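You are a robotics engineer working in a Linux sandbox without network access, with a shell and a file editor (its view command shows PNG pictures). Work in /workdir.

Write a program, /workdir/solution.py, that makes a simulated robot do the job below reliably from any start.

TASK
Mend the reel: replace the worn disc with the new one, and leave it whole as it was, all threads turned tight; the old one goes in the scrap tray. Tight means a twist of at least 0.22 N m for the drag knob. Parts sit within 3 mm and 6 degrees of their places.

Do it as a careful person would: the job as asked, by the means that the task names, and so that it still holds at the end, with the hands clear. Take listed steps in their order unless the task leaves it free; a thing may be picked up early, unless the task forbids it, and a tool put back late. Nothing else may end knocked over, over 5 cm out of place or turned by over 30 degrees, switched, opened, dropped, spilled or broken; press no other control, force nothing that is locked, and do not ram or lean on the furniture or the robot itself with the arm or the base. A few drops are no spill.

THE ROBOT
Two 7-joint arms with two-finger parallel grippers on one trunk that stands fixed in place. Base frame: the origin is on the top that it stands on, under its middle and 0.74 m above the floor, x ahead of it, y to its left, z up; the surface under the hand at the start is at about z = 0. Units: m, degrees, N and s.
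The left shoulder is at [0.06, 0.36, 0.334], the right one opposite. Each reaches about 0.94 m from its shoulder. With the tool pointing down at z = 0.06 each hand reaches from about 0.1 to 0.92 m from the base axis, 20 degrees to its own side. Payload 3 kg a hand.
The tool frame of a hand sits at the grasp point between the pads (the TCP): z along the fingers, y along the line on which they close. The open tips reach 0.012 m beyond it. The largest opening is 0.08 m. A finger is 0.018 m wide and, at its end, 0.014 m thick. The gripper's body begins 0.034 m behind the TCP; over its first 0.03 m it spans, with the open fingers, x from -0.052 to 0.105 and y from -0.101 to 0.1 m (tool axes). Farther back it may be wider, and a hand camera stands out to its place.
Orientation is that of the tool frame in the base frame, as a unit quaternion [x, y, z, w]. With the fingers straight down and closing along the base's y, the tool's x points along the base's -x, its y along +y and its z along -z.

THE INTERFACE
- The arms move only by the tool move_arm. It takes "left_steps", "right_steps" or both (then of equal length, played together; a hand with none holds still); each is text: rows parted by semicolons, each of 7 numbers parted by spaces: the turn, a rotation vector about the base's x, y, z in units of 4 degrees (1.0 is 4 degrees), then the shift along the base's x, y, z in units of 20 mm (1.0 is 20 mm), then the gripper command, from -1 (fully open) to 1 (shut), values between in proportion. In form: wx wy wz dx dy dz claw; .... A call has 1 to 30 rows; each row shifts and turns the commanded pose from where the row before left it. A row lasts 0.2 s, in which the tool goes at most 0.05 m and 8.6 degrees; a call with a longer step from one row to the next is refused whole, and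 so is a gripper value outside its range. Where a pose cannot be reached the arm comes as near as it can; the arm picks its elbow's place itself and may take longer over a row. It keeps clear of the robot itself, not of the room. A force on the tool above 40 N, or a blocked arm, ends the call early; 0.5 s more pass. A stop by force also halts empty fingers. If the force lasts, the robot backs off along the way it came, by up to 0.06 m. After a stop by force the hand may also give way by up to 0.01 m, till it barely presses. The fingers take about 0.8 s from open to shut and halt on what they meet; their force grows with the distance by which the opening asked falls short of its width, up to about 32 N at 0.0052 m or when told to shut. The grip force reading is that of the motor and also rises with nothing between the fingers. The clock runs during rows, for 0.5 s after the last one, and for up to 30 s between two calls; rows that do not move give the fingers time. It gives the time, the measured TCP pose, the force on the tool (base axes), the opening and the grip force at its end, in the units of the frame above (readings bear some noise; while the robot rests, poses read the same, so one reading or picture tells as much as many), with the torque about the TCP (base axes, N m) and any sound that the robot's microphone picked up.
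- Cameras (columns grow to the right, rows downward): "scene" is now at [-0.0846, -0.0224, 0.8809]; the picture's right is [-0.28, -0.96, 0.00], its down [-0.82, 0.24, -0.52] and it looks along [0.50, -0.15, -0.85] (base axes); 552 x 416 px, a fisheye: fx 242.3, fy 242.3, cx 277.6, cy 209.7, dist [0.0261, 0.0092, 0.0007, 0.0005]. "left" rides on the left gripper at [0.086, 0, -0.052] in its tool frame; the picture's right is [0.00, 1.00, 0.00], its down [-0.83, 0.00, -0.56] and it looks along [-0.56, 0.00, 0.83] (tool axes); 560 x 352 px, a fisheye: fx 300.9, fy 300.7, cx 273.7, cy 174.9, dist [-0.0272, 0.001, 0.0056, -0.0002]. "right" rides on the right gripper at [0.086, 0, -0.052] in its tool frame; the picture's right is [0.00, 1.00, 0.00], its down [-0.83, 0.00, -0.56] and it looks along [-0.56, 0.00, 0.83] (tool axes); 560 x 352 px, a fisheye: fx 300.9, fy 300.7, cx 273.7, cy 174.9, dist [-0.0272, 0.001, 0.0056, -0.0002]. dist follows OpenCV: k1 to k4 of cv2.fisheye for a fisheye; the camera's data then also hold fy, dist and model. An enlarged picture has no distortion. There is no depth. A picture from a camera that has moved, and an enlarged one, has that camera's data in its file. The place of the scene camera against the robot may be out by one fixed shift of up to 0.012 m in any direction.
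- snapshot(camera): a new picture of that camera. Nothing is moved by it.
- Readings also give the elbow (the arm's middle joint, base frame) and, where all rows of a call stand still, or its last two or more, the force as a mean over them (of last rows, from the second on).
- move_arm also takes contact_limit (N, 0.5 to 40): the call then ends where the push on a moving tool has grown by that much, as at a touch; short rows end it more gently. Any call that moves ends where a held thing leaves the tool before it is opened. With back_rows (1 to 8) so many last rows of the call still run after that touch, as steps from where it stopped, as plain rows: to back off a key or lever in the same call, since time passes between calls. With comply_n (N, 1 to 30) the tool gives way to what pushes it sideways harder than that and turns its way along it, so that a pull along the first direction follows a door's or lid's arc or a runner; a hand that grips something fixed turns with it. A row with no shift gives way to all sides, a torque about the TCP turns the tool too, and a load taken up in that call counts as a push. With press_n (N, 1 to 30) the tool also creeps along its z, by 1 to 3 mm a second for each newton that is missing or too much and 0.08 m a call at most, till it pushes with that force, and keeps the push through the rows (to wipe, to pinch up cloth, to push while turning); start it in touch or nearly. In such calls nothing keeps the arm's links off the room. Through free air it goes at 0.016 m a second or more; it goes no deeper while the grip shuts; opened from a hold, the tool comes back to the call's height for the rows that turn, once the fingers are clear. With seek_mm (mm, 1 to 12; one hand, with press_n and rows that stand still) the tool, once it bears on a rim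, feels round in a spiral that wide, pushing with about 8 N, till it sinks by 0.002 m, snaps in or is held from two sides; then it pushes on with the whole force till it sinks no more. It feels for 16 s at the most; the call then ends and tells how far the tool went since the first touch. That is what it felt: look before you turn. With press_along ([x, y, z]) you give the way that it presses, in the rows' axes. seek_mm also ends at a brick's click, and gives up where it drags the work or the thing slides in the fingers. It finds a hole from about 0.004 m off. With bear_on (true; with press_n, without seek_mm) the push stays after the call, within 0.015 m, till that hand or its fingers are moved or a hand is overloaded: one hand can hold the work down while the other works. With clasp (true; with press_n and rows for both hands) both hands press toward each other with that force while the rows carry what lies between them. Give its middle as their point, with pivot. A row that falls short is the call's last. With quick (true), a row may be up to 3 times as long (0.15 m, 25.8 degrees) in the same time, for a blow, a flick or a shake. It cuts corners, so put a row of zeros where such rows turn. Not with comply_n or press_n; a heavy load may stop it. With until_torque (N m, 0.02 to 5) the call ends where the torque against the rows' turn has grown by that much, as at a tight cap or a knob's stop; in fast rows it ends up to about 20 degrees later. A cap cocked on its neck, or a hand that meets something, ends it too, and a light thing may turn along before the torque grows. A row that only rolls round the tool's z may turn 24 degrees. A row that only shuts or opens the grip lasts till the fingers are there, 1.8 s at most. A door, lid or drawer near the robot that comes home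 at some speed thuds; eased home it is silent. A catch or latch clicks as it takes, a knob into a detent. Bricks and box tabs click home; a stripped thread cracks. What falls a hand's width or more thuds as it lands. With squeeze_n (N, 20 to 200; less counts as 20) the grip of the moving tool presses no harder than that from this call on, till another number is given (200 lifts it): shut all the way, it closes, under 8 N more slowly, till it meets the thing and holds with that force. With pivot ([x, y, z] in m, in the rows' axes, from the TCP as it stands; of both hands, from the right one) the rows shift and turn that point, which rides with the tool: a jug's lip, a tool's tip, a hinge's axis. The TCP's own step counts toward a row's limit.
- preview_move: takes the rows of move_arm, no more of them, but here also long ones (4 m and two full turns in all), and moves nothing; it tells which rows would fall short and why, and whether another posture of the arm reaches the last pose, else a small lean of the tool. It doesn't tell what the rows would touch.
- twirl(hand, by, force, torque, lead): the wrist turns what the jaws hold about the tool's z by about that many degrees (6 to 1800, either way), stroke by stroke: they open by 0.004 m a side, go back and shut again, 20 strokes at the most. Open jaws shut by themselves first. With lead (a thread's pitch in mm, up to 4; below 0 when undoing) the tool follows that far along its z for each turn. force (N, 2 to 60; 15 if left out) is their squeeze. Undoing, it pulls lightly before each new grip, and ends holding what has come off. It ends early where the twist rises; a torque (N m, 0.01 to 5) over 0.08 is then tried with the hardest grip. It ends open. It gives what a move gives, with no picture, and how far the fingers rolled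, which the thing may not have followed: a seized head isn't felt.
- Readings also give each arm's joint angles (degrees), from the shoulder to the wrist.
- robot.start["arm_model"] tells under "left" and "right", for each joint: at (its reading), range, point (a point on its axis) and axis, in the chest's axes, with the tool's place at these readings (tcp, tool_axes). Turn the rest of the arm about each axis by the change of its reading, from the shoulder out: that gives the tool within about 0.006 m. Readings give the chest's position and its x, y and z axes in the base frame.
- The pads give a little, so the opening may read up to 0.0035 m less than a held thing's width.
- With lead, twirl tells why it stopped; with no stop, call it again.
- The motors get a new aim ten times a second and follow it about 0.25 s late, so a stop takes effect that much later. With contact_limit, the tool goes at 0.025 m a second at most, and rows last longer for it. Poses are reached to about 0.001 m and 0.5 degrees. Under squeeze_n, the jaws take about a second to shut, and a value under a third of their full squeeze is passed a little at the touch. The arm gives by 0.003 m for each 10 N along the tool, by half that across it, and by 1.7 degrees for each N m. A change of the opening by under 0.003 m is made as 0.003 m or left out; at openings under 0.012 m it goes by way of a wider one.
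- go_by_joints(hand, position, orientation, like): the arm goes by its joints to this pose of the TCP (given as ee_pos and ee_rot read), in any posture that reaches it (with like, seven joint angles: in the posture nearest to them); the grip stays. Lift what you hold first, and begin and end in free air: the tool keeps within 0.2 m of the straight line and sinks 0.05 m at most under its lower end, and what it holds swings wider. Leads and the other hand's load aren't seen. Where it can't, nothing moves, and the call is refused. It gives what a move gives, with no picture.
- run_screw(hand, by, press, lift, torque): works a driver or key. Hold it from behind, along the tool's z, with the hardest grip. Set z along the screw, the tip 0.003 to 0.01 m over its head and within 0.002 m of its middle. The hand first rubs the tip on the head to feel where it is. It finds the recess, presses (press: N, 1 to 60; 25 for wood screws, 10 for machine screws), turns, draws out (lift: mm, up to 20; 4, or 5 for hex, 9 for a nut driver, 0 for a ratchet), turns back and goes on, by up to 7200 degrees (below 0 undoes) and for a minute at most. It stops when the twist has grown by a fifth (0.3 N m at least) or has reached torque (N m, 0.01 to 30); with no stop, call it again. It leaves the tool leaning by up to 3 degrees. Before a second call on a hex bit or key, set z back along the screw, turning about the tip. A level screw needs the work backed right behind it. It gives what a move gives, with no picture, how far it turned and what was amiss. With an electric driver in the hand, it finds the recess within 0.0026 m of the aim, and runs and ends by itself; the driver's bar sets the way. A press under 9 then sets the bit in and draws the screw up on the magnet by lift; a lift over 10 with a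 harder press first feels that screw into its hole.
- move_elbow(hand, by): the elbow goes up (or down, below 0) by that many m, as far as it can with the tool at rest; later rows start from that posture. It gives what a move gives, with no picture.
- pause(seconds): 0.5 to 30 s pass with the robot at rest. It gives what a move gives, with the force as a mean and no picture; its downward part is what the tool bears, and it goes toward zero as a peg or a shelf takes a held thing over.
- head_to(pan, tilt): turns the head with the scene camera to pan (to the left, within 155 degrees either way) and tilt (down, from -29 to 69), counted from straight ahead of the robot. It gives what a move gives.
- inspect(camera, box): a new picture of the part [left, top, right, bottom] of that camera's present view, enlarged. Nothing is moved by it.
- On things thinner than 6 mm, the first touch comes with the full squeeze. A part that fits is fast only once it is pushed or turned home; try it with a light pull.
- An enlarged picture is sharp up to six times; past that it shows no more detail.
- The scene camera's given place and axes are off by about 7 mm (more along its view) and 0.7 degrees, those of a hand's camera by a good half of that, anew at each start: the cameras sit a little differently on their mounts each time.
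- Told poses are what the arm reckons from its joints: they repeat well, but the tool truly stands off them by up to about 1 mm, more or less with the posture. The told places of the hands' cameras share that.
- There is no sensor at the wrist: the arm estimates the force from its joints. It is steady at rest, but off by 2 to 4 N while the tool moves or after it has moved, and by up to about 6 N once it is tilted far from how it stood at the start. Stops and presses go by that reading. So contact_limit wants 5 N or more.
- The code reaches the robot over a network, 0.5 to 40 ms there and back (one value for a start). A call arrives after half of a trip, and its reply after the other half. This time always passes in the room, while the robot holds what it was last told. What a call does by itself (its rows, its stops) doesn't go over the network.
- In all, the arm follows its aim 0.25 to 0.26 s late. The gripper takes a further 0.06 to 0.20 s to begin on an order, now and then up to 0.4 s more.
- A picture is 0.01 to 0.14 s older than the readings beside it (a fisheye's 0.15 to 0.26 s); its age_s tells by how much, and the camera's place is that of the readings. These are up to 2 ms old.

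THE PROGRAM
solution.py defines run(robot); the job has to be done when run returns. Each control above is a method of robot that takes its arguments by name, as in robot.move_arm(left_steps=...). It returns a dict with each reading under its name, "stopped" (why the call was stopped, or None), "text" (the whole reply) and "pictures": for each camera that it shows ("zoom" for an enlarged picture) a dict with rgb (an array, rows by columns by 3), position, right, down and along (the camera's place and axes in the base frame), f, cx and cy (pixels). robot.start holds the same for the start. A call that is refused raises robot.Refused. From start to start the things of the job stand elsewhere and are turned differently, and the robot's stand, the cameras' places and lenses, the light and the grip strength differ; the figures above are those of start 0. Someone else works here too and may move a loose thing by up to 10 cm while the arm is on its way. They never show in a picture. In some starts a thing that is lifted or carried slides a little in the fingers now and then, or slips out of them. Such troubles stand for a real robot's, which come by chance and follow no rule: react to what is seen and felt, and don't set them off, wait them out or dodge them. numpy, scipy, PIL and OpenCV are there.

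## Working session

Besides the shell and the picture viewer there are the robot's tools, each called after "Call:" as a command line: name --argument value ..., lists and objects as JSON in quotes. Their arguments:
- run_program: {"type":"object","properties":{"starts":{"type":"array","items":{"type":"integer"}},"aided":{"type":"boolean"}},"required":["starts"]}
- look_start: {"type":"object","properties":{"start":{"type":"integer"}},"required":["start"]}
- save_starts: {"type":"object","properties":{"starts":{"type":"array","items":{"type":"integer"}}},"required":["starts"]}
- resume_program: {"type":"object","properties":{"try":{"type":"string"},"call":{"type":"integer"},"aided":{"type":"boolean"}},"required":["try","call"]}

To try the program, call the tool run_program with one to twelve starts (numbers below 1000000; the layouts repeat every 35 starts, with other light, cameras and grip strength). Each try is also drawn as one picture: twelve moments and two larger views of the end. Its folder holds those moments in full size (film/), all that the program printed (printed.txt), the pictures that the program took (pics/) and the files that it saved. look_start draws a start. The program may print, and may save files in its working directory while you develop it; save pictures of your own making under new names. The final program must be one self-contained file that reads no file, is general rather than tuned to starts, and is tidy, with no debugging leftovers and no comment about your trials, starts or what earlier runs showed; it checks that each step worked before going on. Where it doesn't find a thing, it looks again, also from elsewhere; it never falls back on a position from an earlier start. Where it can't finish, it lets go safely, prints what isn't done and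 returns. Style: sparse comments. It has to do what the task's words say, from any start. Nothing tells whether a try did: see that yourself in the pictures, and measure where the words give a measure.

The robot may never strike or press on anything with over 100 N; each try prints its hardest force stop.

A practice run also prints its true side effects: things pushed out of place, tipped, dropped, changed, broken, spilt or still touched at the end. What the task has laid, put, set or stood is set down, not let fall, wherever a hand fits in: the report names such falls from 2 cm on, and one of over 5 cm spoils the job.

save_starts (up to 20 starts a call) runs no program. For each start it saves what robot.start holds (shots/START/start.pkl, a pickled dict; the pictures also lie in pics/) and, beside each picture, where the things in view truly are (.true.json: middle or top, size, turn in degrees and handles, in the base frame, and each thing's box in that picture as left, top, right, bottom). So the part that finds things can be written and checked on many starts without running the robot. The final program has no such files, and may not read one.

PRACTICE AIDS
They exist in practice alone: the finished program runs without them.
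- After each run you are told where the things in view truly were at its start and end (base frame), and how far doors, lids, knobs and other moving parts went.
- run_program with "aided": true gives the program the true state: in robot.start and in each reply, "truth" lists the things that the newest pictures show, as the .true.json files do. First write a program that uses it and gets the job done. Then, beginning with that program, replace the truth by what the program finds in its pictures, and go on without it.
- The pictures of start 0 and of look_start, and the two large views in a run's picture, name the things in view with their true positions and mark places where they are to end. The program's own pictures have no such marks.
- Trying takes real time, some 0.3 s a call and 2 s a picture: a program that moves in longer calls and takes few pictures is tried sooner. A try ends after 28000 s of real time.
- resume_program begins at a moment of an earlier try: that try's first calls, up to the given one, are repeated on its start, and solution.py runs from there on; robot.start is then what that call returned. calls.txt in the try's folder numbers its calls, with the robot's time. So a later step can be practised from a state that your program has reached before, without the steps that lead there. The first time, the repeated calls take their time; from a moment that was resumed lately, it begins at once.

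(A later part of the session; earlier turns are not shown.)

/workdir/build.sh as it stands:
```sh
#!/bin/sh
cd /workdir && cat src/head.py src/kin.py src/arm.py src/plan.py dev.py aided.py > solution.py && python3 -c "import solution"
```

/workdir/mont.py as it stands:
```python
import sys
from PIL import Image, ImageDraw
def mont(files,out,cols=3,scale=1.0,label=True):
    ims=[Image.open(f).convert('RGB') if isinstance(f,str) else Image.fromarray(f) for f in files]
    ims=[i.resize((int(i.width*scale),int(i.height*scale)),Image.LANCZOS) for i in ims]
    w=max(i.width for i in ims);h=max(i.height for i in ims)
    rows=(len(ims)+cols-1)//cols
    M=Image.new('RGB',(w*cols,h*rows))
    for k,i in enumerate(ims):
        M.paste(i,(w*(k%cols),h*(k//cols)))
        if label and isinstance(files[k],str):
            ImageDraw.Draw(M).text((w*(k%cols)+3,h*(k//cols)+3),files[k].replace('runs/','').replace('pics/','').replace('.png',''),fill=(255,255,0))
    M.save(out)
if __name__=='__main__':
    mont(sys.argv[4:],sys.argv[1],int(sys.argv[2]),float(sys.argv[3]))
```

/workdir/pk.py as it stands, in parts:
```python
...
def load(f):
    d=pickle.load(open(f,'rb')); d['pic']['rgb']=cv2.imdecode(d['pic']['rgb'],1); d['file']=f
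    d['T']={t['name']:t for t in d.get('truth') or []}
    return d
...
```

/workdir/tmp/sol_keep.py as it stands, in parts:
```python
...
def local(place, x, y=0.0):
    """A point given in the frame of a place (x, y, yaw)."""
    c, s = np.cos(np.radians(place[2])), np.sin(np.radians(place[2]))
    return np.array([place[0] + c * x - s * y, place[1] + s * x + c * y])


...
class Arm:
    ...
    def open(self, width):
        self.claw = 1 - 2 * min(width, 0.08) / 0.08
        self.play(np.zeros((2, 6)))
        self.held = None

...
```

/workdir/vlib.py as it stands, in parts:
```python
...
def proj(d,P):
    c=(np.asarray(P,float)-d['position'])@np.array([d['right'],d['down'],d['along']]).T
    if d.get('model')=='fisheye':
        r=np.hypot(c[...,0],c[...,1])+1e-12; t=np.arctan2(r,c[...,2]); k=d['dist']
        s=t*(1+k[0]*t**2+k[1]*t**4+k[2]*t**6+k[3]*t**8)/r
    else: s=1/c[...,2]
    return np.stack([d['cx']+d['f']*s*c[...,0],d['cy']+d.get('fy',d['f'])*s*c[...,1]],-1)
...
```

View /workdir/tmp/m.png

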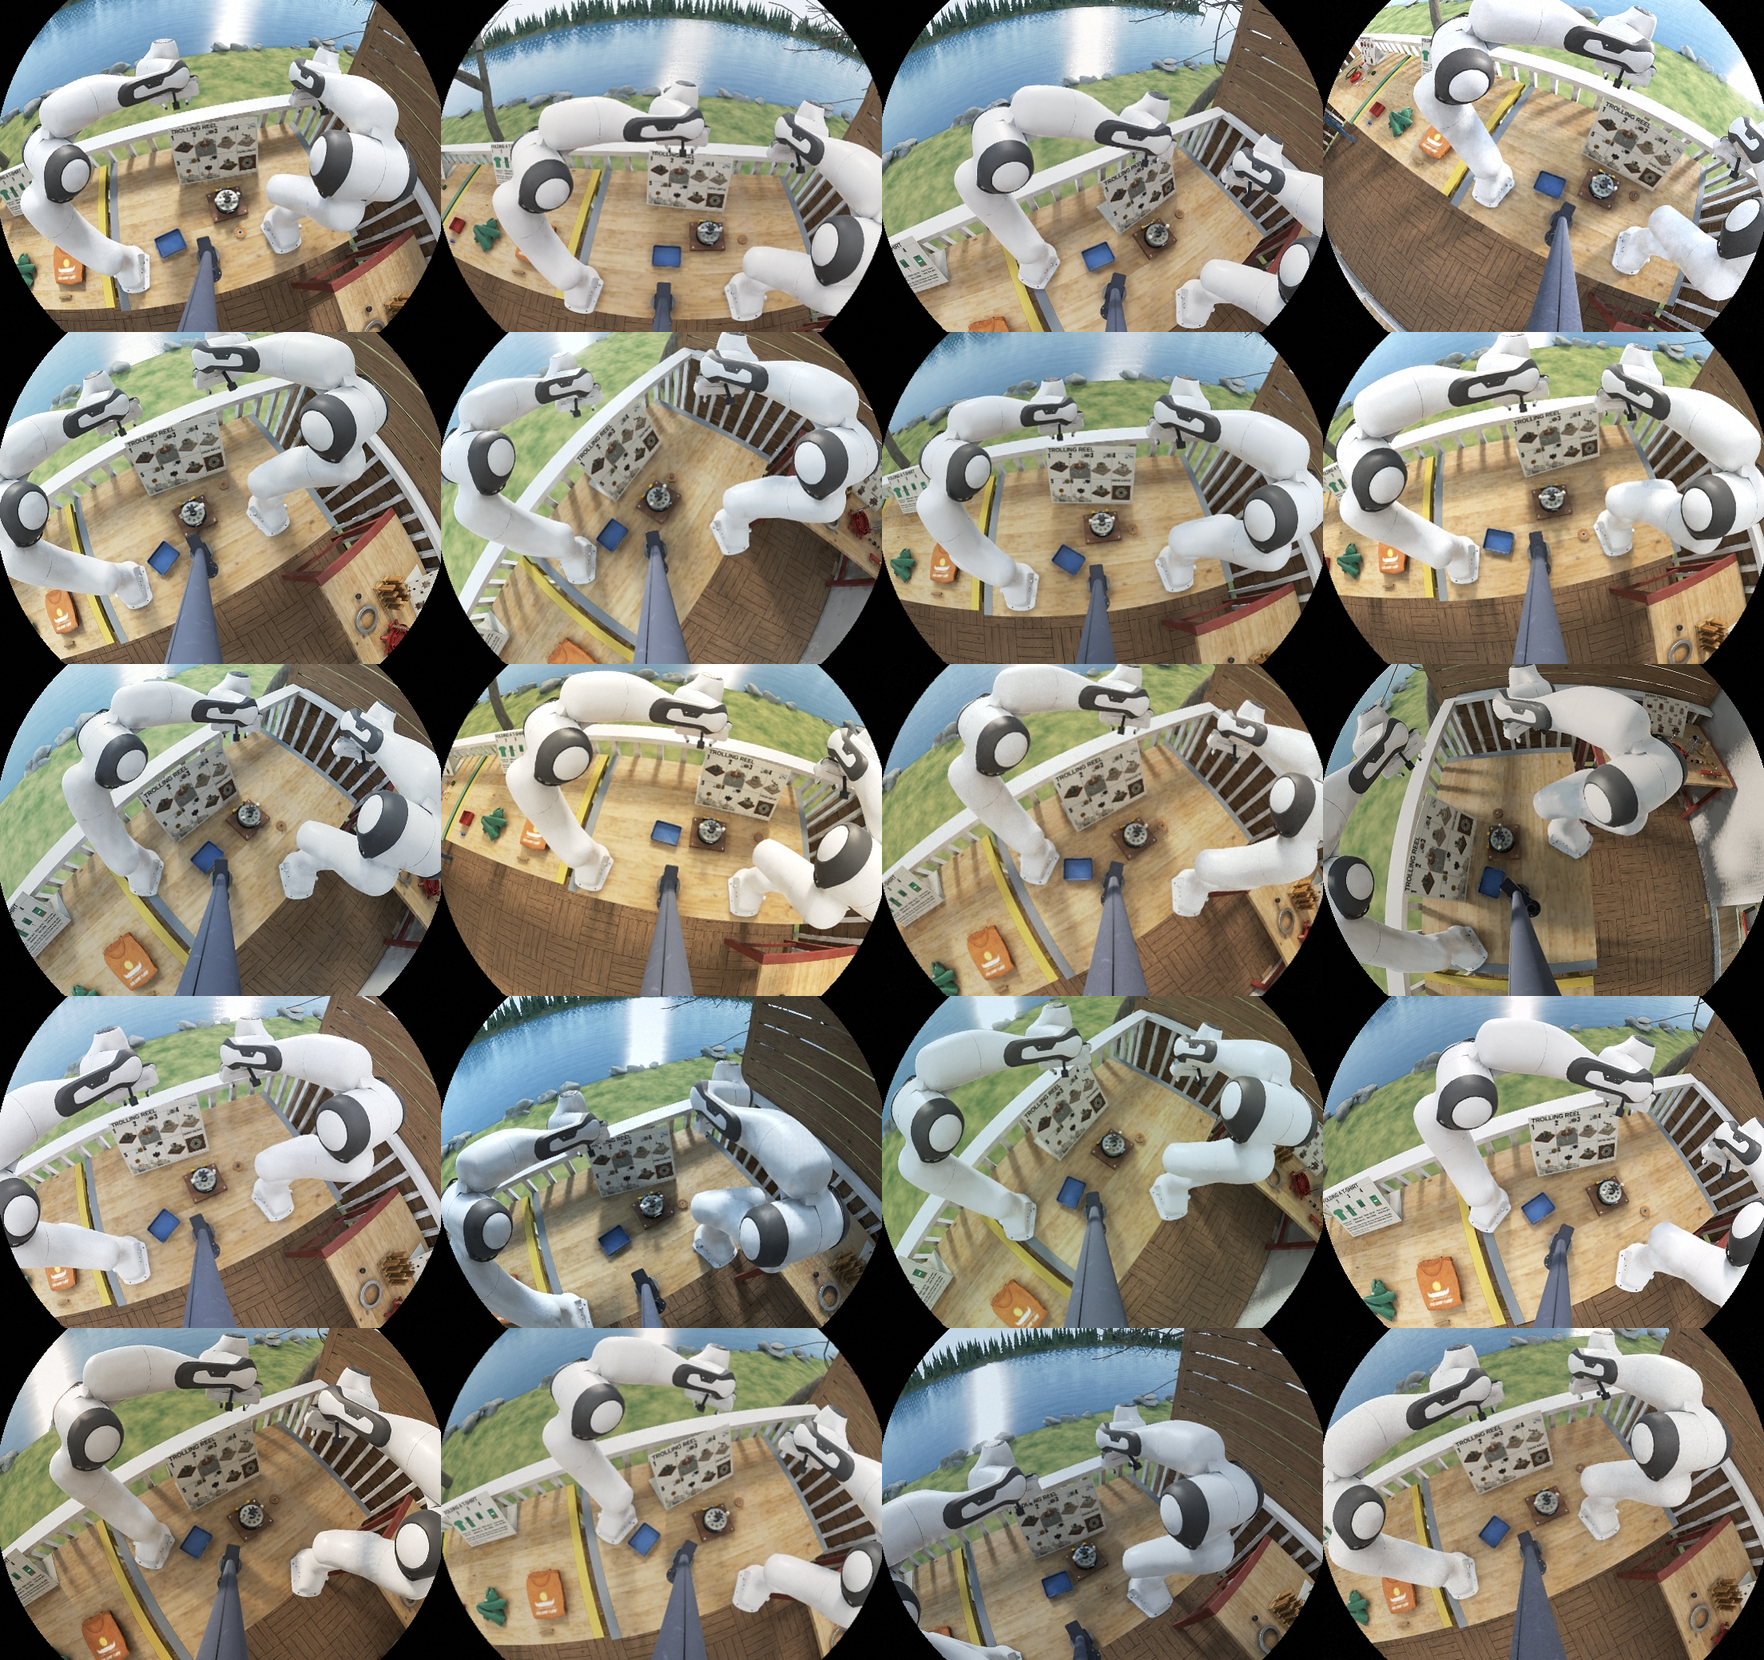

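```bash
cd /workdir && python3 - <<'E'
from mont import mont
mont([f'runs/002_start0/pics/00{n}_zoom.png' for n in range(1,7)],'tmp/m.png',3,0.9,False)
E
```

```text
(no output)
```

View /workdir/tmp/m.png

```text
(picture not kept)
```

```bash
cd /workdir && ./build.sh && grep -c "" solution.py && df -h /workdir | tail -1 && du -sh runs/012_start1
```

```text
708
/dev/vda        252G  1.7G   80G   2% /
32M	runs/012_start1
```

Call:
run_program --starts '[2,3,5,6,8,9,11,13,14,18]' --aided true

```text
start 2: the program ran to its end; ended at 280 s after 147 calls; force stops 9, the hardest at 129 N; side effects: tr spool is still touched; picture: runs/017_start2/film.png
truly, at the start (base frame, m): new disc middle [0.462, -0.243, 0.005], turned 115.0 degrees; line spool middle [0.297, -0.127, 0.058], turned -45.0 degrees; reel crank middle [0.297, -0.127, 0.091], turned -45.0 degrees; brass collar middle [0.297, -0.127, 0.092], turned -45.0 degrees; drag knob middle [0.297, -0.127, 0.109], turned -45.0 degrees; scrap top [0.144, 0.111, 0.004], turned -49.0 degrees; leaflet middle [0.5, -0.01, 0.133], turned -38.0 degrees
truly, at the end (base frame, m): new disc middle [0.462, -0.243, 0.005], turned 115.0 degrees; line spool middle [0.541, 0.282, 0.2], turned -153.0 degrees; reel crank middle [0.3, -0.3, 0.013], turned -45.0 degrees; brass collar middle [0.4, -0.28, 0.005], turned -61.0 degrees; drag knob middle [0.12, -0.16, 0.012], turned 135.0 degrees; worn disc middle [0.297, -0.127, 0.033], turned -45.0 degrees; scrap top [0.144, 0.111, 0.004], turned -49.0 degrees; leaflet middle [0.5, -0.01, 0.133], turned -38.0 degrees
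TROUBLE 147 the left arm finds no clear way

start 3: the program ran to its end; ended at 414 s after 211 calls; force stops 2, the hardest at 126 N; side effects: tr spool is still touched; picture: runs/017_start3/film.png
truly, at the start (base frame, m): new disc middle [0.263, -0.276, 0.005], turned 101.0 degrees; line spool middle [0.22, -0.1, 0.058], turned -90.0 degrees; reel crank middle [0.22, -0.1, 0.091], turned -90.0 degrees; brass collar middle [0.22, -0.1, 0.092], turned -90.0 degrees; drag knob middle [0.22, -0.1, 0.109], turned -90.0 degrees; scrap top [0.133, 0.118, 0.004], turned -85.0 degrees; leaflet middle [0.434, -0.16, 0.133], turned -93.0 degrees
truly, at the end (base frame, m): line spool middle [0.221, -0.1, 0.058], turned -180.0 degrees; reel crank middle [0.541, 0.34, 0.013], turned -45.0 degrees; worn disc middle [0.133, 0.104, 0.009], turned -53.0 degrees; scrap top [0.133, 0.118, 0.004], turned -85.0 degrees; leaflet middle [0.434, -0.16, 0.133], turned -93.0 degrees; scrap tray middle [0.133, 0.118, 0.011], turned -85.0 degrees
TROUBLE 211 jam

start 5: the program ran to its end; ended at 535 s after 287 calls; force stops 0; side effects: none; picture: runs/017_start5/film.png
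truly, at the start (base frame, m): new disc middle [0.342, -0.146, 0.005], turned -17.0 degrees; line spool middle [0.226, -0.057, 0.058], turned -45.0 degrees; reel crank middle [0.226, -0.057, 0.091], turned -45.0 degrees; brass collar middle [0.226, -0.057, 0.092], turned -45.0 degrees; drag knob middle [0.226, -0.057, 0.109], turned -45.0 degrees; scrap top [0.108, 0.183, 0.004], turned -46.0 degrees; leaflet middle [0.485, 0.072, 0.133], turned -44.0 degrees
truly, at the end (base frame, m): line spool middle [0.227, -0.057, 0.058], turned -135.0 degrees; reel crank middle [0.226, -0.057, 0.091], turned -45.0 degrees; brass collar middle [0.226, -0.057, 0.092], turned -98.0 degrees; drag knob middle [0.226, -0.057, 0.109], turned -145.0 degrees; worn disc middle [0.117, 0.173, 0.009], turned -100.0 degrees; scrap top [0.108, 0.183, 0.004], turned -46.0 degrees; leaflet middle [0.485, 0.072, 0.133], turned -44.0 degrees; scrap tray middle [0.108, 0.183, 0.011], turned -46.0 degrees

start 6: the program ran to its end; ended at 232 s after 123 calls; force stops 0; side effects: none; picture: runs/017_start6/film.png
truly, at the start (base frame, m): new disc middle [0.242, -0.196, 0.005], turned 130.0 degrees; line spool middle [0.27, -0.05, 0.058], turned -90.0 degrees; reel crank middle [0.27, -0.05, 0.091], turned -90.0 degrees; brass collar middle [0.27, -0.05, 0.092], turned -90.0 degrees; drag knob middle [0.27, -0.05, 0.109], turned -90.0 degrees; scrap top [0.129, 0.121, 0.004], turned -128.0 degrees; leaflet middle [0.508, -0.026, 0.133], turned -98.0 degrees
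truly, at the end (base frame, m): new disc middle [0.242, -0.196, 0.005], turned 130.0 degrees; line spool middle [0.389, 0.188, 0.02], turned -121.0 degrees; reel crank middle [0.341, -0.28, 0.013], turned 0.0 degrees; brass collar middle [0.34, -0.2, 0.005], turned -69.0 degrees; drag knob middle [0.12, -0.161, 0.012], turned 91.0 degrees; worn disc middle [0.27, -0.05, 0.033], turned -90.0 degrees; scrap top [0.129, 0.121, 0.004], turned -128.0 degrees; leaflet middle [0.528, -0.035, 0.133], turned -104.0 degrees; scrap tray middle [0.129, 0.121, 0.011], turned -128.0 degrees
TROUBLE 123 the spool left the fingers

start 8: the program ran to its end; ended at 195 s after 102 calls; force stops 6, the hardest at 86 N; side effects: none; picture: runs/017_start8/film.png
truly, at the start (base frame, m): new disc middle [0.267, -0.296, 0.005], turned -72.0 degrees; line spool middle [0.297, -0.127, 0.058], turned -45.0 degrees; reel crank middle [0.297, -0.127, 0.091], turned -45.0 degrees; brass collar middle [0.297, -0.127, 0.092], turned -45.0 degrees; drag knob middle [0.297, -0.127, 0.109], turned -45.0 degrees; scrap top [0.103, 0.065, 0.004], turned -40.0 degrees; leaflet middle [0.378, 0.13, 0.133], turned -47.0 degrees
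truly, at the end (base frame, m): new disc middle [0.267, -0.296, 0.005], turned -72.0 degrees; line spool middle [0.297, -0.127, 0.058], turned -45.0 degrees; reel crank middle [0.297, -0.127, 0.091], turned -45.0 degrees; brass collar middle [0.296, -0.127, 0.093], turned -54.0 degrees; drag knob middle [0.179, -0.203, 0.012], turned -180.0 degrees; scrap top [0.103, 0.065, 0.004], turned -40.0 degrees; leaflet middle [0.378, 0.13, 0.133], turned -47.0 degrees; scrap tray middle [0.103, 0.065, 0.011], turned -40.0 degrees
TROUBLE 102 lift

start 9: the program ran to its end; ended at 356 s after 190 calls; force stops 0; side effects: tr spool is still touched; picture: runs/017_start9/film.png
truly, at the start (base frame, m): new disc middle [0.302, -0.419, 0.005], turned 123.0 degrees; line spool middle [0.27, -0.15, 0.058], turned -90.0 degrees; reel crank middle [0.27, -0.15, 0.091], turned -90.0 degrees; brass collar middle [0.27, -0.15, 0.092], turned -90.0 degrees; drag knob middle [0.27, -0.15, 0.109], turned -90.0 degrees; scrap top [0.242, 0.05, 0.004], turned -97.0 degrees; leaflet middle [0.514, -0.28, 0.133], turned -93.0 degrees; scrap tray middle [0.242, 0.05, 0.011], turned -97.0 degrees
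truly, at the end (base frame, m): line spool middle [0.27, -0.15, 0.058], turned -72.0 degrees; reel crank middle [0.4, 0.0, 0.013], turned 0.0 degrees; brass collar middle [0.4, 0.08, 0.005], turned -90.0 degrees; worn disc middle [0.24, 0.051, 0.009], turned -175.0 degrees; scrap top [0.242, 0.05, 0.004], turned -97.0 degrees; scrap tray middle [0.242, 0.05, 0.011], turned -97.0 degrees; leaflet middle [0.514, -0.28, 0.133], turned -93.0 degrees
TROUBLE 190 jam

start 11: the program ran to its end; ended at 261 s after 141 calls; force stops 8, the hardest at 105 N; side effects: tr spool is still touched; picture: runs/017_start11/film.png
truly, at the start (base frame, m): new disc middle [0.364, -0.214, 0.005], turned 151.0 degrees; line spool middle [0.226, -0.127, 0.058], turned -45.0 degrees; reel crank middle [0.226, -0.127, 0.091], turned -45.0 degrees; brass collar middle [0.226, -0.127, 0.092], turned -45.0 degrees; drag knob middle [0.226, -0.127, 0.109], turned -45.0 degrees; scrap top [0.133, 0.045, 0.004], turned -61.0 degrees; leaflet middle [0.366, 0.104, 0.133], turned -50.0 degrees
truly, at the end (base frame, m): new disc middle [0.364, -0.214, 0.005], turned 151.0 degrees; line spool middle [0.555, 0.355, 0.128], turned 1.0 degrees; reel crank middle [0.481, -0.2, 0.013], turned -45.0 degrees; brass collar middle [0.28, -0.26, 0.005], turned -155.0 degrees; drag knob middle [0.321, -0.3, 0.012], turned 150.0 degrees; worn disc middle [0.226, -0.127, 0.033], turned -45.0 degrees; scrap top [0.133, 0.045, 0.004], turned -61.0 degrees; leaflet middle [0.366, 0.104, 0.133], turned -50.0 degrees
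TROUBLE 141 the left arm finds no clear way

start 13: the program ran to its end; ended at 372 s after 205 calls; force stops 0; side effects: tr spool is still touched; picture: runs/017_start13/film.png
truly, at the start (base frame, m): new disc middle [0.273, -0.346, 0.005], turned -172.0 degrees; line spool middle [0.32, -0.2, 0.058], turned -90.0 degrees; reel crank middle [0.32, -0.2, 0.091], turned -90.0 degrees; brass collar middle [0.32, -0.2, 0.092], turned -90.0 degrees; drag knob middle [0.32, -0.2, 0.109], turned -90.0 degrees; scrap top [0.264, 0.033, 0.004], turned -81.0 degrees; leaflet middle [0.562, -0.218, 0.133], turned -102.0 degrees; scrap tray middle [0.264, 0.033, 0.011], turned -81.0 degrees
truly, at the end (base frame, m): new disc middle [0.321, -0.2, 0.033], turned -129.0 degrees; line spool middle [0.32, -0.2, 0.058], turned -108.0 degrees; reel crank middle [0.541, 0.14, 0.013], turned -90.0 degrees; brass collar middle [0.54, 0.32, 0.005], turned -45.0 degrees; drag knob middle [0.161, -0.14, 0.012], turned 135.0 degrees; worn disc middle [0.265, 0.033, 0.009], turned -156.0 degrees; scrap top [0.264, 0.033, 0.004], turned -81.0 degrees; leaflet middle [0.562, -0.218, 0.133], turned -102.0 degrees; scrap tray middle [0.264, 0.033, 0.011], turned -81.0 degrees
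TROUBLE 205 jam

start 14: the program ran to its end; ended at 479 s after 262 calls; force stops 0; side effects: none; picture: runs/017_start14/film.png
truly, at the start (base frame, m): new disc middle [0.342, -0.276, 0.005], turned 162.0 degrees; line spool middle [0.297, -0.127, 0.058], turned -45.0 degrees; reel crank middle [0.297, -0.127, 0.091], turned -45.0 degrees; brass collar middle [0.297, -0.127, 0.092], turned -45.0 degrees; drag knob middle [0.297, -0.127, 0.109], turned -45.0 degrees; scrap top [0.105, 0.095, 0.004], turned -30.0 degrees; leaflet middle [0.487, 0.063, 0.133], turned -44.0 degrees
truly, at the end (base frame, m): new disc middle [0.297, -0.127, 0.033], turned 130.0 degrees; line spool middle [0.297, -0.128, 0.058], turned 0.0 degrees; reel crank middle [0.298, -0.127, 0.091], turned -45.0 degrees; brass collar middle [0.297, -0.127, 0.093], turned 113.0 degrees; drag knob middle [0.297, -0.127, 0.113], turned -1.0 degrees; worn disc middle [0.114, 0.077, 0.009], turned -2.0 degrees; scrap top [0.105, 0.092, 0.004], turned -31.0 degrees; leaflet middle [0.487, 0.063, 0.133], turned -44.0 degrees; scrap tray middle [0.105, 0.092, 0.011], turned -31.0 degrees

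start 18: the program ran to its end; ended at 160 s after 86 calls; force stops 0; side effects: none; picture: runs/017_start18/film.png
truly, at the start (base frame, m): new disc middle [0.149, -0.209, 0.005], turned 154.0 degrees; line spool middle [0.32, -0.2, 0.058], turned -90.0 degrees; reel crank middle [0.32, -0.2, 0.091], turned -90.0 degrees; brass collar middle [0.32, -0.2, 0.092], turned -90.0 degrees; drag knob middle [0.32, -0.2, 0.109], turned -90.0 degrees; scrap top [0.278, -0.021, 0.004], turned -96.0 degrees; leaflet middle [0.539, -0.187, 0.133], turned -94.0 degrees; scrap tray middle [0.278, -0.021, 0.011], turned -96.0 degrees
truly, at the end (base frame, m): new disc middle [0.149, -0.209, 0.005], turned 154.0 degrees; line spool middle [0.32, -0.2, 0.058], turned -90.0 degrees; reel crank middle [0.32, -0.2, 0.091], turned -90.0 degrees; brass collar middle [0.395, 0.025, 0.005], turned -117.0 degrees; drag knob middle [0.4, -0.041, 0.012], turned 180.0 degrees; scrap top [0.278, -0.021, 0.004], turned -96.0 degrees; scrap tray middle [0.278, -0.021, 0.011], turned -96.0 degrees; leaflet middle [0.539, -0.187, 0.133], turned -94.0 degrees
TROUBLE 86 the brass collar left the fingers
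```

```bash
cd /workdir && for n in 2 3 8 11; do echo "== $n"; grep -n -i "stop" runs/017_start$n/log.txt | grep -v "contact_limit\|until" | cut -c1-330 | head -4; grep "allot" runs/017_start$n/log.txt; done; python3 - <<'E'
from mont import mont
import glob
print(sorted(glob.glob('runs/017_start2/film/*')))
E
```

```text
== 2
184:#124 go_by l hand=left position=[0.5399999999999999 0.3200000000000006 0.19] orientation=[-0.3826834323650897 0.9238795325112867 0.0 -0.0] like=[-77.86517129927424 12.549228026913323 81.76212991905521 139.5537444498988 -19.429741160441196 40.26055894558979 63.76899218888845] t235.5 [0.4997 0.3508 0.2182] [-144.5 0.1 0.0] F[-
187:#126 move_ l 15r t238.7 [0.5208 0.3351 0.2182] [-135.2 -0.0 0.0] F[-0.6 0.5 -1.6] Tz0.14 o0.0336 g30.8 stops so far: 2 the hardest at 80 N | stopped in row 9 (left hand): the force on the tool passed its limit at 40 N (the readings are from after the stop); the commanded pose is now the measured one
190:#128 move_ l 16r t242.5 [0.5274 0.3363 0.2182] [179.8 -0.1 0.0] F[1.2 0.9 0.6] Tz-0.02 o0.0336 g30.4 stops so far: 3 the hardest at 80 N | stopped in row 11 (left hand): the force on the tool passed its limit at 60 N (the readings are from after the stop); the commanded pose is now the measured one
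193:#130 move_ l 5r t246.4 [0.5275 0.3356 0.2597] [179.9 -0.2 0.0] F[0.6 0.4 -1.9] Tz-0.13 o0.0336 g30.1 stops so far: 3 the hardest at 80 N
>> allot [('new disc', [0.462, -0.243, 115.0]), ('spool', [0.54, 0.32, 180.0]), ('crank', [0.32, -0.3, 45.0]), ('drag knob', [0.12, -0.16, 45.0]), ('brass collar', [0.4, -0.3, 135.0])]
== 3
193:#131 move_ l 6r t255.2 [0.532 0.1975 0.1416] [90.2 -0.5 0.5] F[-1.8 -0.8 -2.1] Tz-0.16 o0.0337 g30.7 stops so far: 1 the hardest at 126 N | stopped in row 4 (left hand): the force on the tool passed its limit at 126 N (the readings are from after the stop); the commanded pose is now the measured one
197:#133 move_ l 9r t257.6 [0.5307 0.1974 0.1406] [89.5 0.6 -0.4] F[0.4 -0.4 -5.1] Tz-0.1 o0.0337 g30.6 stops so far: 2 the hardest at 126 N | stopped in row 6 (left hand): the force on the tool passed its limit at 52 N (the readings are from after the stop); the commanded pose is now the measured one
200:#135 move_ l 14r t262.7 [0.5403 0.1997 0.0994] [45.2 0.0 0.0] F[-1.0 -0.2 -1.2] Tz0.04 o0.0337 g30.3 stops so far: 2 the hardest at 126 N
209:#139 move_ l 2r t269.8 [0.5399 0.2001 0.0397] [44.9 -0.0 0.1] F[-1.0 -0.1 0.3] Tz-0.11 o0.04 g0.0 stops so far: 2 the hardest at 126 N
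>> allot [('new disc', [0.263, -0.276, 101.0]), ('spool', [0.54, 0.2, 135.0]), ('crank', [0.54, 0.34, 225.0]), ('drag knob', [0.4, 0.14, 90.0]), ('brass collar', [0.48, 0.12, 90.0])]
== 8
102:#72 move_ l 30r t133.4 [0.542 0.3392 0.1924] [-180.0 -0.1 -0.2] F[-2.8 -0.2 3.4] Tz-0.04 o0.0399 g24.7 stops so far: 1 the hardest at 86 N | stopped in row 27 (left hand): the force on the tool passed its limit at 86 N (the readings are from after the stop); the commanded pose is now the measured one
105:#74 move_ l 16r t137.2 [0.5406 0.3384 0.1924] [-135.0 -0.0 0.0] F[-3.3 -1.7 1.1] Tz-0.02 o0.0399 g24.2 stops so far: 2 the hardest at 86 N | stopped in row 11 (left hand): the force on the tool passed its limit at 55 N (the readings are from after the stop); the commanded pose is now the measured one
108:#76 move_ l 29r t143.7 [0.5406 0.3412 0.1923] [89.7 -0.2 -0.5] F[-2.1 -1.3 2.0] Tz0.0 o0.0399 g23.8 stops so far: 3 the hardest at 86 N | stopped in row 26 (left hand): the force on the tool passed its limit at 55 N (the readings are from after the stop); the commanded pose is now the measured one
111:#78 move_ l 17r t147.4 [0.5398 0.3411 0.1922] [135.0 -0.1 -0.7] F[-1.5 -2.1 1.5] Tz-0.01 o0.0399 g23.9 stops so far: 4 the hardest at 86 N | stopped in row 12 (left hand): the force on the tool passed its limit at 50 N (the readings are from after the stop); the commanded pose is now the measured one
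>> allot [('new disc', [0.267, -0.296, -72.0]), ('spool', [0.5, -0.18, 135.0]), ('crank', [0.4, -0.26, 180.0]), ('drag knob', [0.54, 0.34, 180.0]), ('brass collar', [0.12, -0.16, 45.0])]
== 11
192:#127 move_ l 26r t235.1 [0.5457 0.3414 0.2159] [135.1 -0.3 -2.8] F[-0.9 1.4 6.8] Tz0.01 o0.034 g29.9 stops so far: 1 the hardest at 56 N | stopped in row 23 (left hand): the force on the tool passed its limit at 56 N (the readings are from after the stop); the commanded pose is now the measured one
196:#129 move_ l 23r t240.8 [0.5397 0.3413 0.1353] [45.1 -0.1 0.7] F[1.4 1.2 2.3] Tz0.07 o0.032 g24.7 stops so far: 2 the hardest at 105 N | stopped in row 22 (left hand): the force on the tool passed its limit at 105 N (the readings are from after the stop); the commanded pose is now the measured one
200:#131 move_ l 14r t243.9 [0.545 0.354 0.1346] [71.0 -1.7 -0.4] F[0.9 2.0 -1.6] Tz-0.01 o0.032 g25.2 stops so far: 3 the hardest at 105 N | stopped in row 8 (left hand): the force on the tool passed its limit at 75 N (the readings are from after the stop); the commanded pose is now the measured one
204:#133 move_ l 18r t248.0 [0.5544 0.3628 0.1372] [7.2 -2.5 1.2] F[1.8 1.3 -0.8] Tz0.03 o0.032 g24.8 stops so far: 4 the hardest at 105 N | stopped in row 14 (left hand): the force on the tool passed its limit at 47 N (the readings are from after the stop); the commanded pose is now the measured one
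>> allot [('new disc', [0.364, -0.214, 151.0]), ('spool', [0.54, 0.34, 180.0]), ('crank', [0.48, -0.24, 90.0]), ('drag knob', [0.32, -0.3, 90.0]), ('brass collar', [0.42, -0.28, 180.0])]
['runs/017_start2/film/00_0s.png', 'runs/017_start2/film/01_16s.png', 'runs/017_start2/film/02_36s.png', 'runs/017_start2/film/03_56s.png', 'runs/017_start2/film/04_74s.png', 'runs/017_start2/film/05_91s.png', 'runs/017_start2/film/06_119s.png', 'runs/017_start2/film/07_144s.png', 'runs/017_start2/film/08_174s.png', 'runs/017_start2/film/09_208s.png', 'runs/017_start2/film/10_246s.png', 'runs/017_start2/film/11_280s.png']
```

View /workdir/runs/017_start2/film.png

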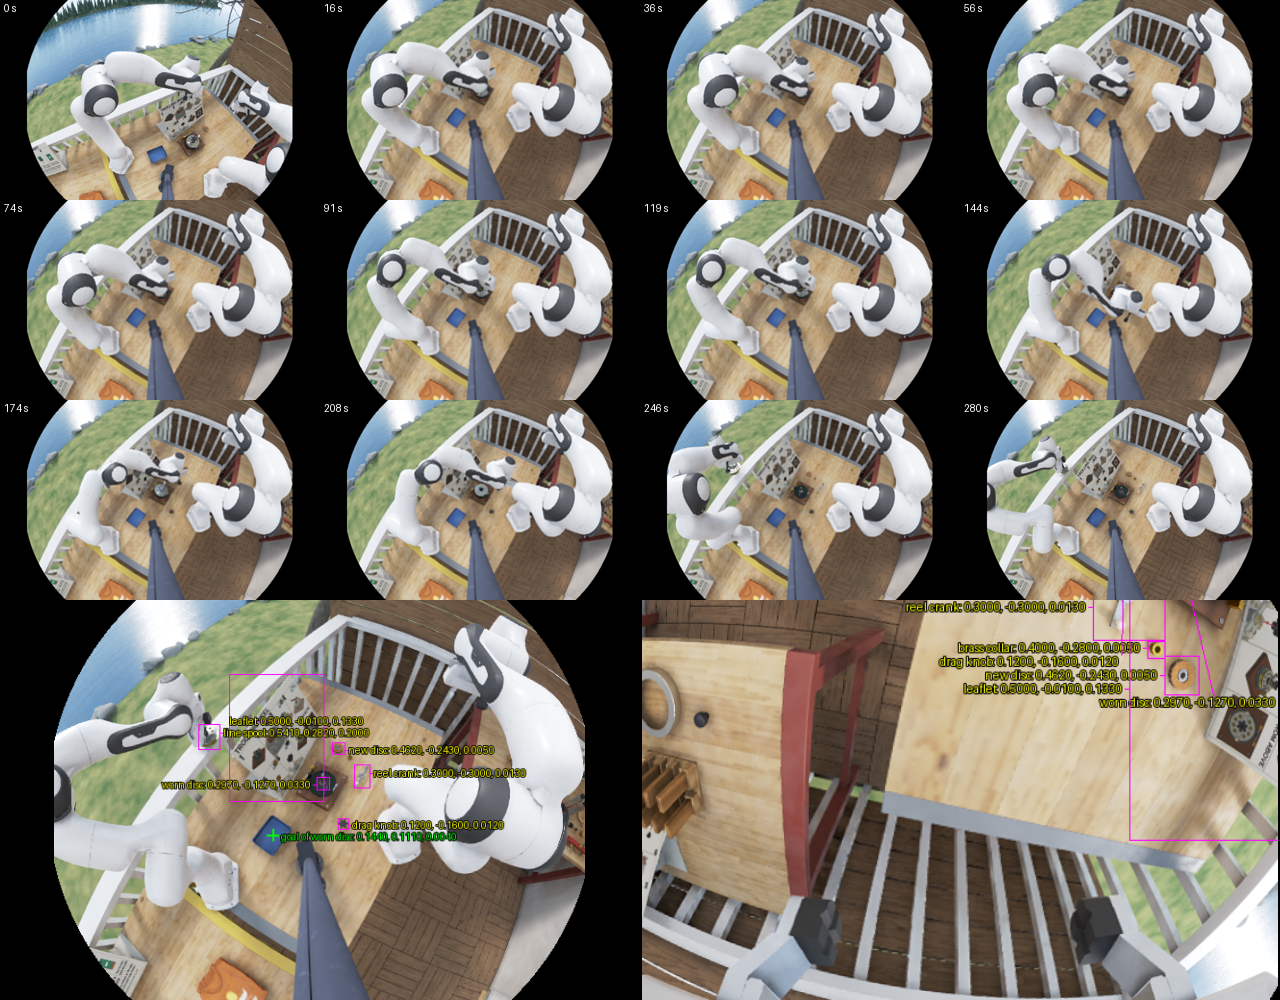

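```bash
cd /workdir
cat > t_bench.py <<'E'
import json,pickle,numpy as np,cv2,vlib,solution as S
from mont import mont
L=json.load(open('layouts.json')); L=list(L.values()) if isinstance(L,dict) else L
ims=[]
for n in range(20):
    st=pickle.load(open(f'shots/{n}/start.pkl','rb')); d=st['pictures']['scene']
    for k in ('position','right','down','along'): d[k]=np.array(d[k])
    reel=np.array(L[n]['reel'])+[0,0,90]; res=0.004
    U,V=np.meshgrid(np.arange(0.7,-0.6,-res),np.arange(0.9,-0.8,-res),indexing='ij')
    X,Y=S.local(reel,U,V); uv=vlib.proj(d,np.stack([X,Y,0*X],-1)).astype(np.float32)
    im=cv2.remap(d['rgb'],uv[...,0],uv[...,1],1)
    for u in np.arange(-0.6,0.7,0.1):
        for v in np.arange(-0.8,0.9,0.1): cv2.circle(im,(int(round((0.9-v)/res)),int(round((0.7-u)/res))),1,(255,0,0) if abs(u)>0.01 and abs(v)>0.01 else (0,0,255),-1)
    cv2.putText(im,str(n),(5,25),0,0.9,(255,0,255),2); ims.append(im)
    l=np.array(L[n]['leaf']); print(n,S.local([0,0,-reel[2]],*(l[:2]-reel[:2])).round(3),S.local([0,0,-reel[2]],*(-reel[:2])).round(3),reel[2])
mont(ims,'tmp/m.png',4,1)
E
python3 t_bench.py
```

```text
0 [ 0.245 -0.016] [-0.22  0.15] 0.0
1 [0.259 0.095] [-0.32  0.2 ] 0.0
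2 [ 0.226 -0.061] [-0.12  0.3 ] 45.0
3 [ 0.214 -0.06 ] [-0.22  0.1 ] 0.0
4 [ 0.269 -0.063] [-0.17  0.05] 0.0
5 [ 0.274 -0.092] [-0.12  0.2 ] 45.0
6 [0.238 0.024] [-0.27  0.05] 0.0
7 [ 0.279 -0.091] [-0.22  0.1 ] 0.0
8 [0.239 0.124] [-0.12  0.3 ] 45.0
9 [ 0.244 -0.13 ] [-0.27  0.15] 0.0
10 [0.264 0.   ] [-0.12  0.2 ] 45.0
11 [0.262 0.064] [-0.07  0.25] 45.0
12 [0.267 0.109] [-0.22  0.1 ] 0.0
13 [ 0.242 -0.018] [-0.32  0.2 ] 0.0
14 [0.269 0.   ] [-0.12  0.3 ] 45.0
15 [0.281 0.051] [-0.12  0.3 ] 45.0
16 [ 0.275 -0.005] [-0.12  0.2 ] 45.0
17 [0.265 0.009] [-0.12  0.2 ] 45.0
18 [0.219 0.013] [-0.32  0.2 ] 0.0
19 [0.29  0.084] [-0.17  0.15] 0.0
```

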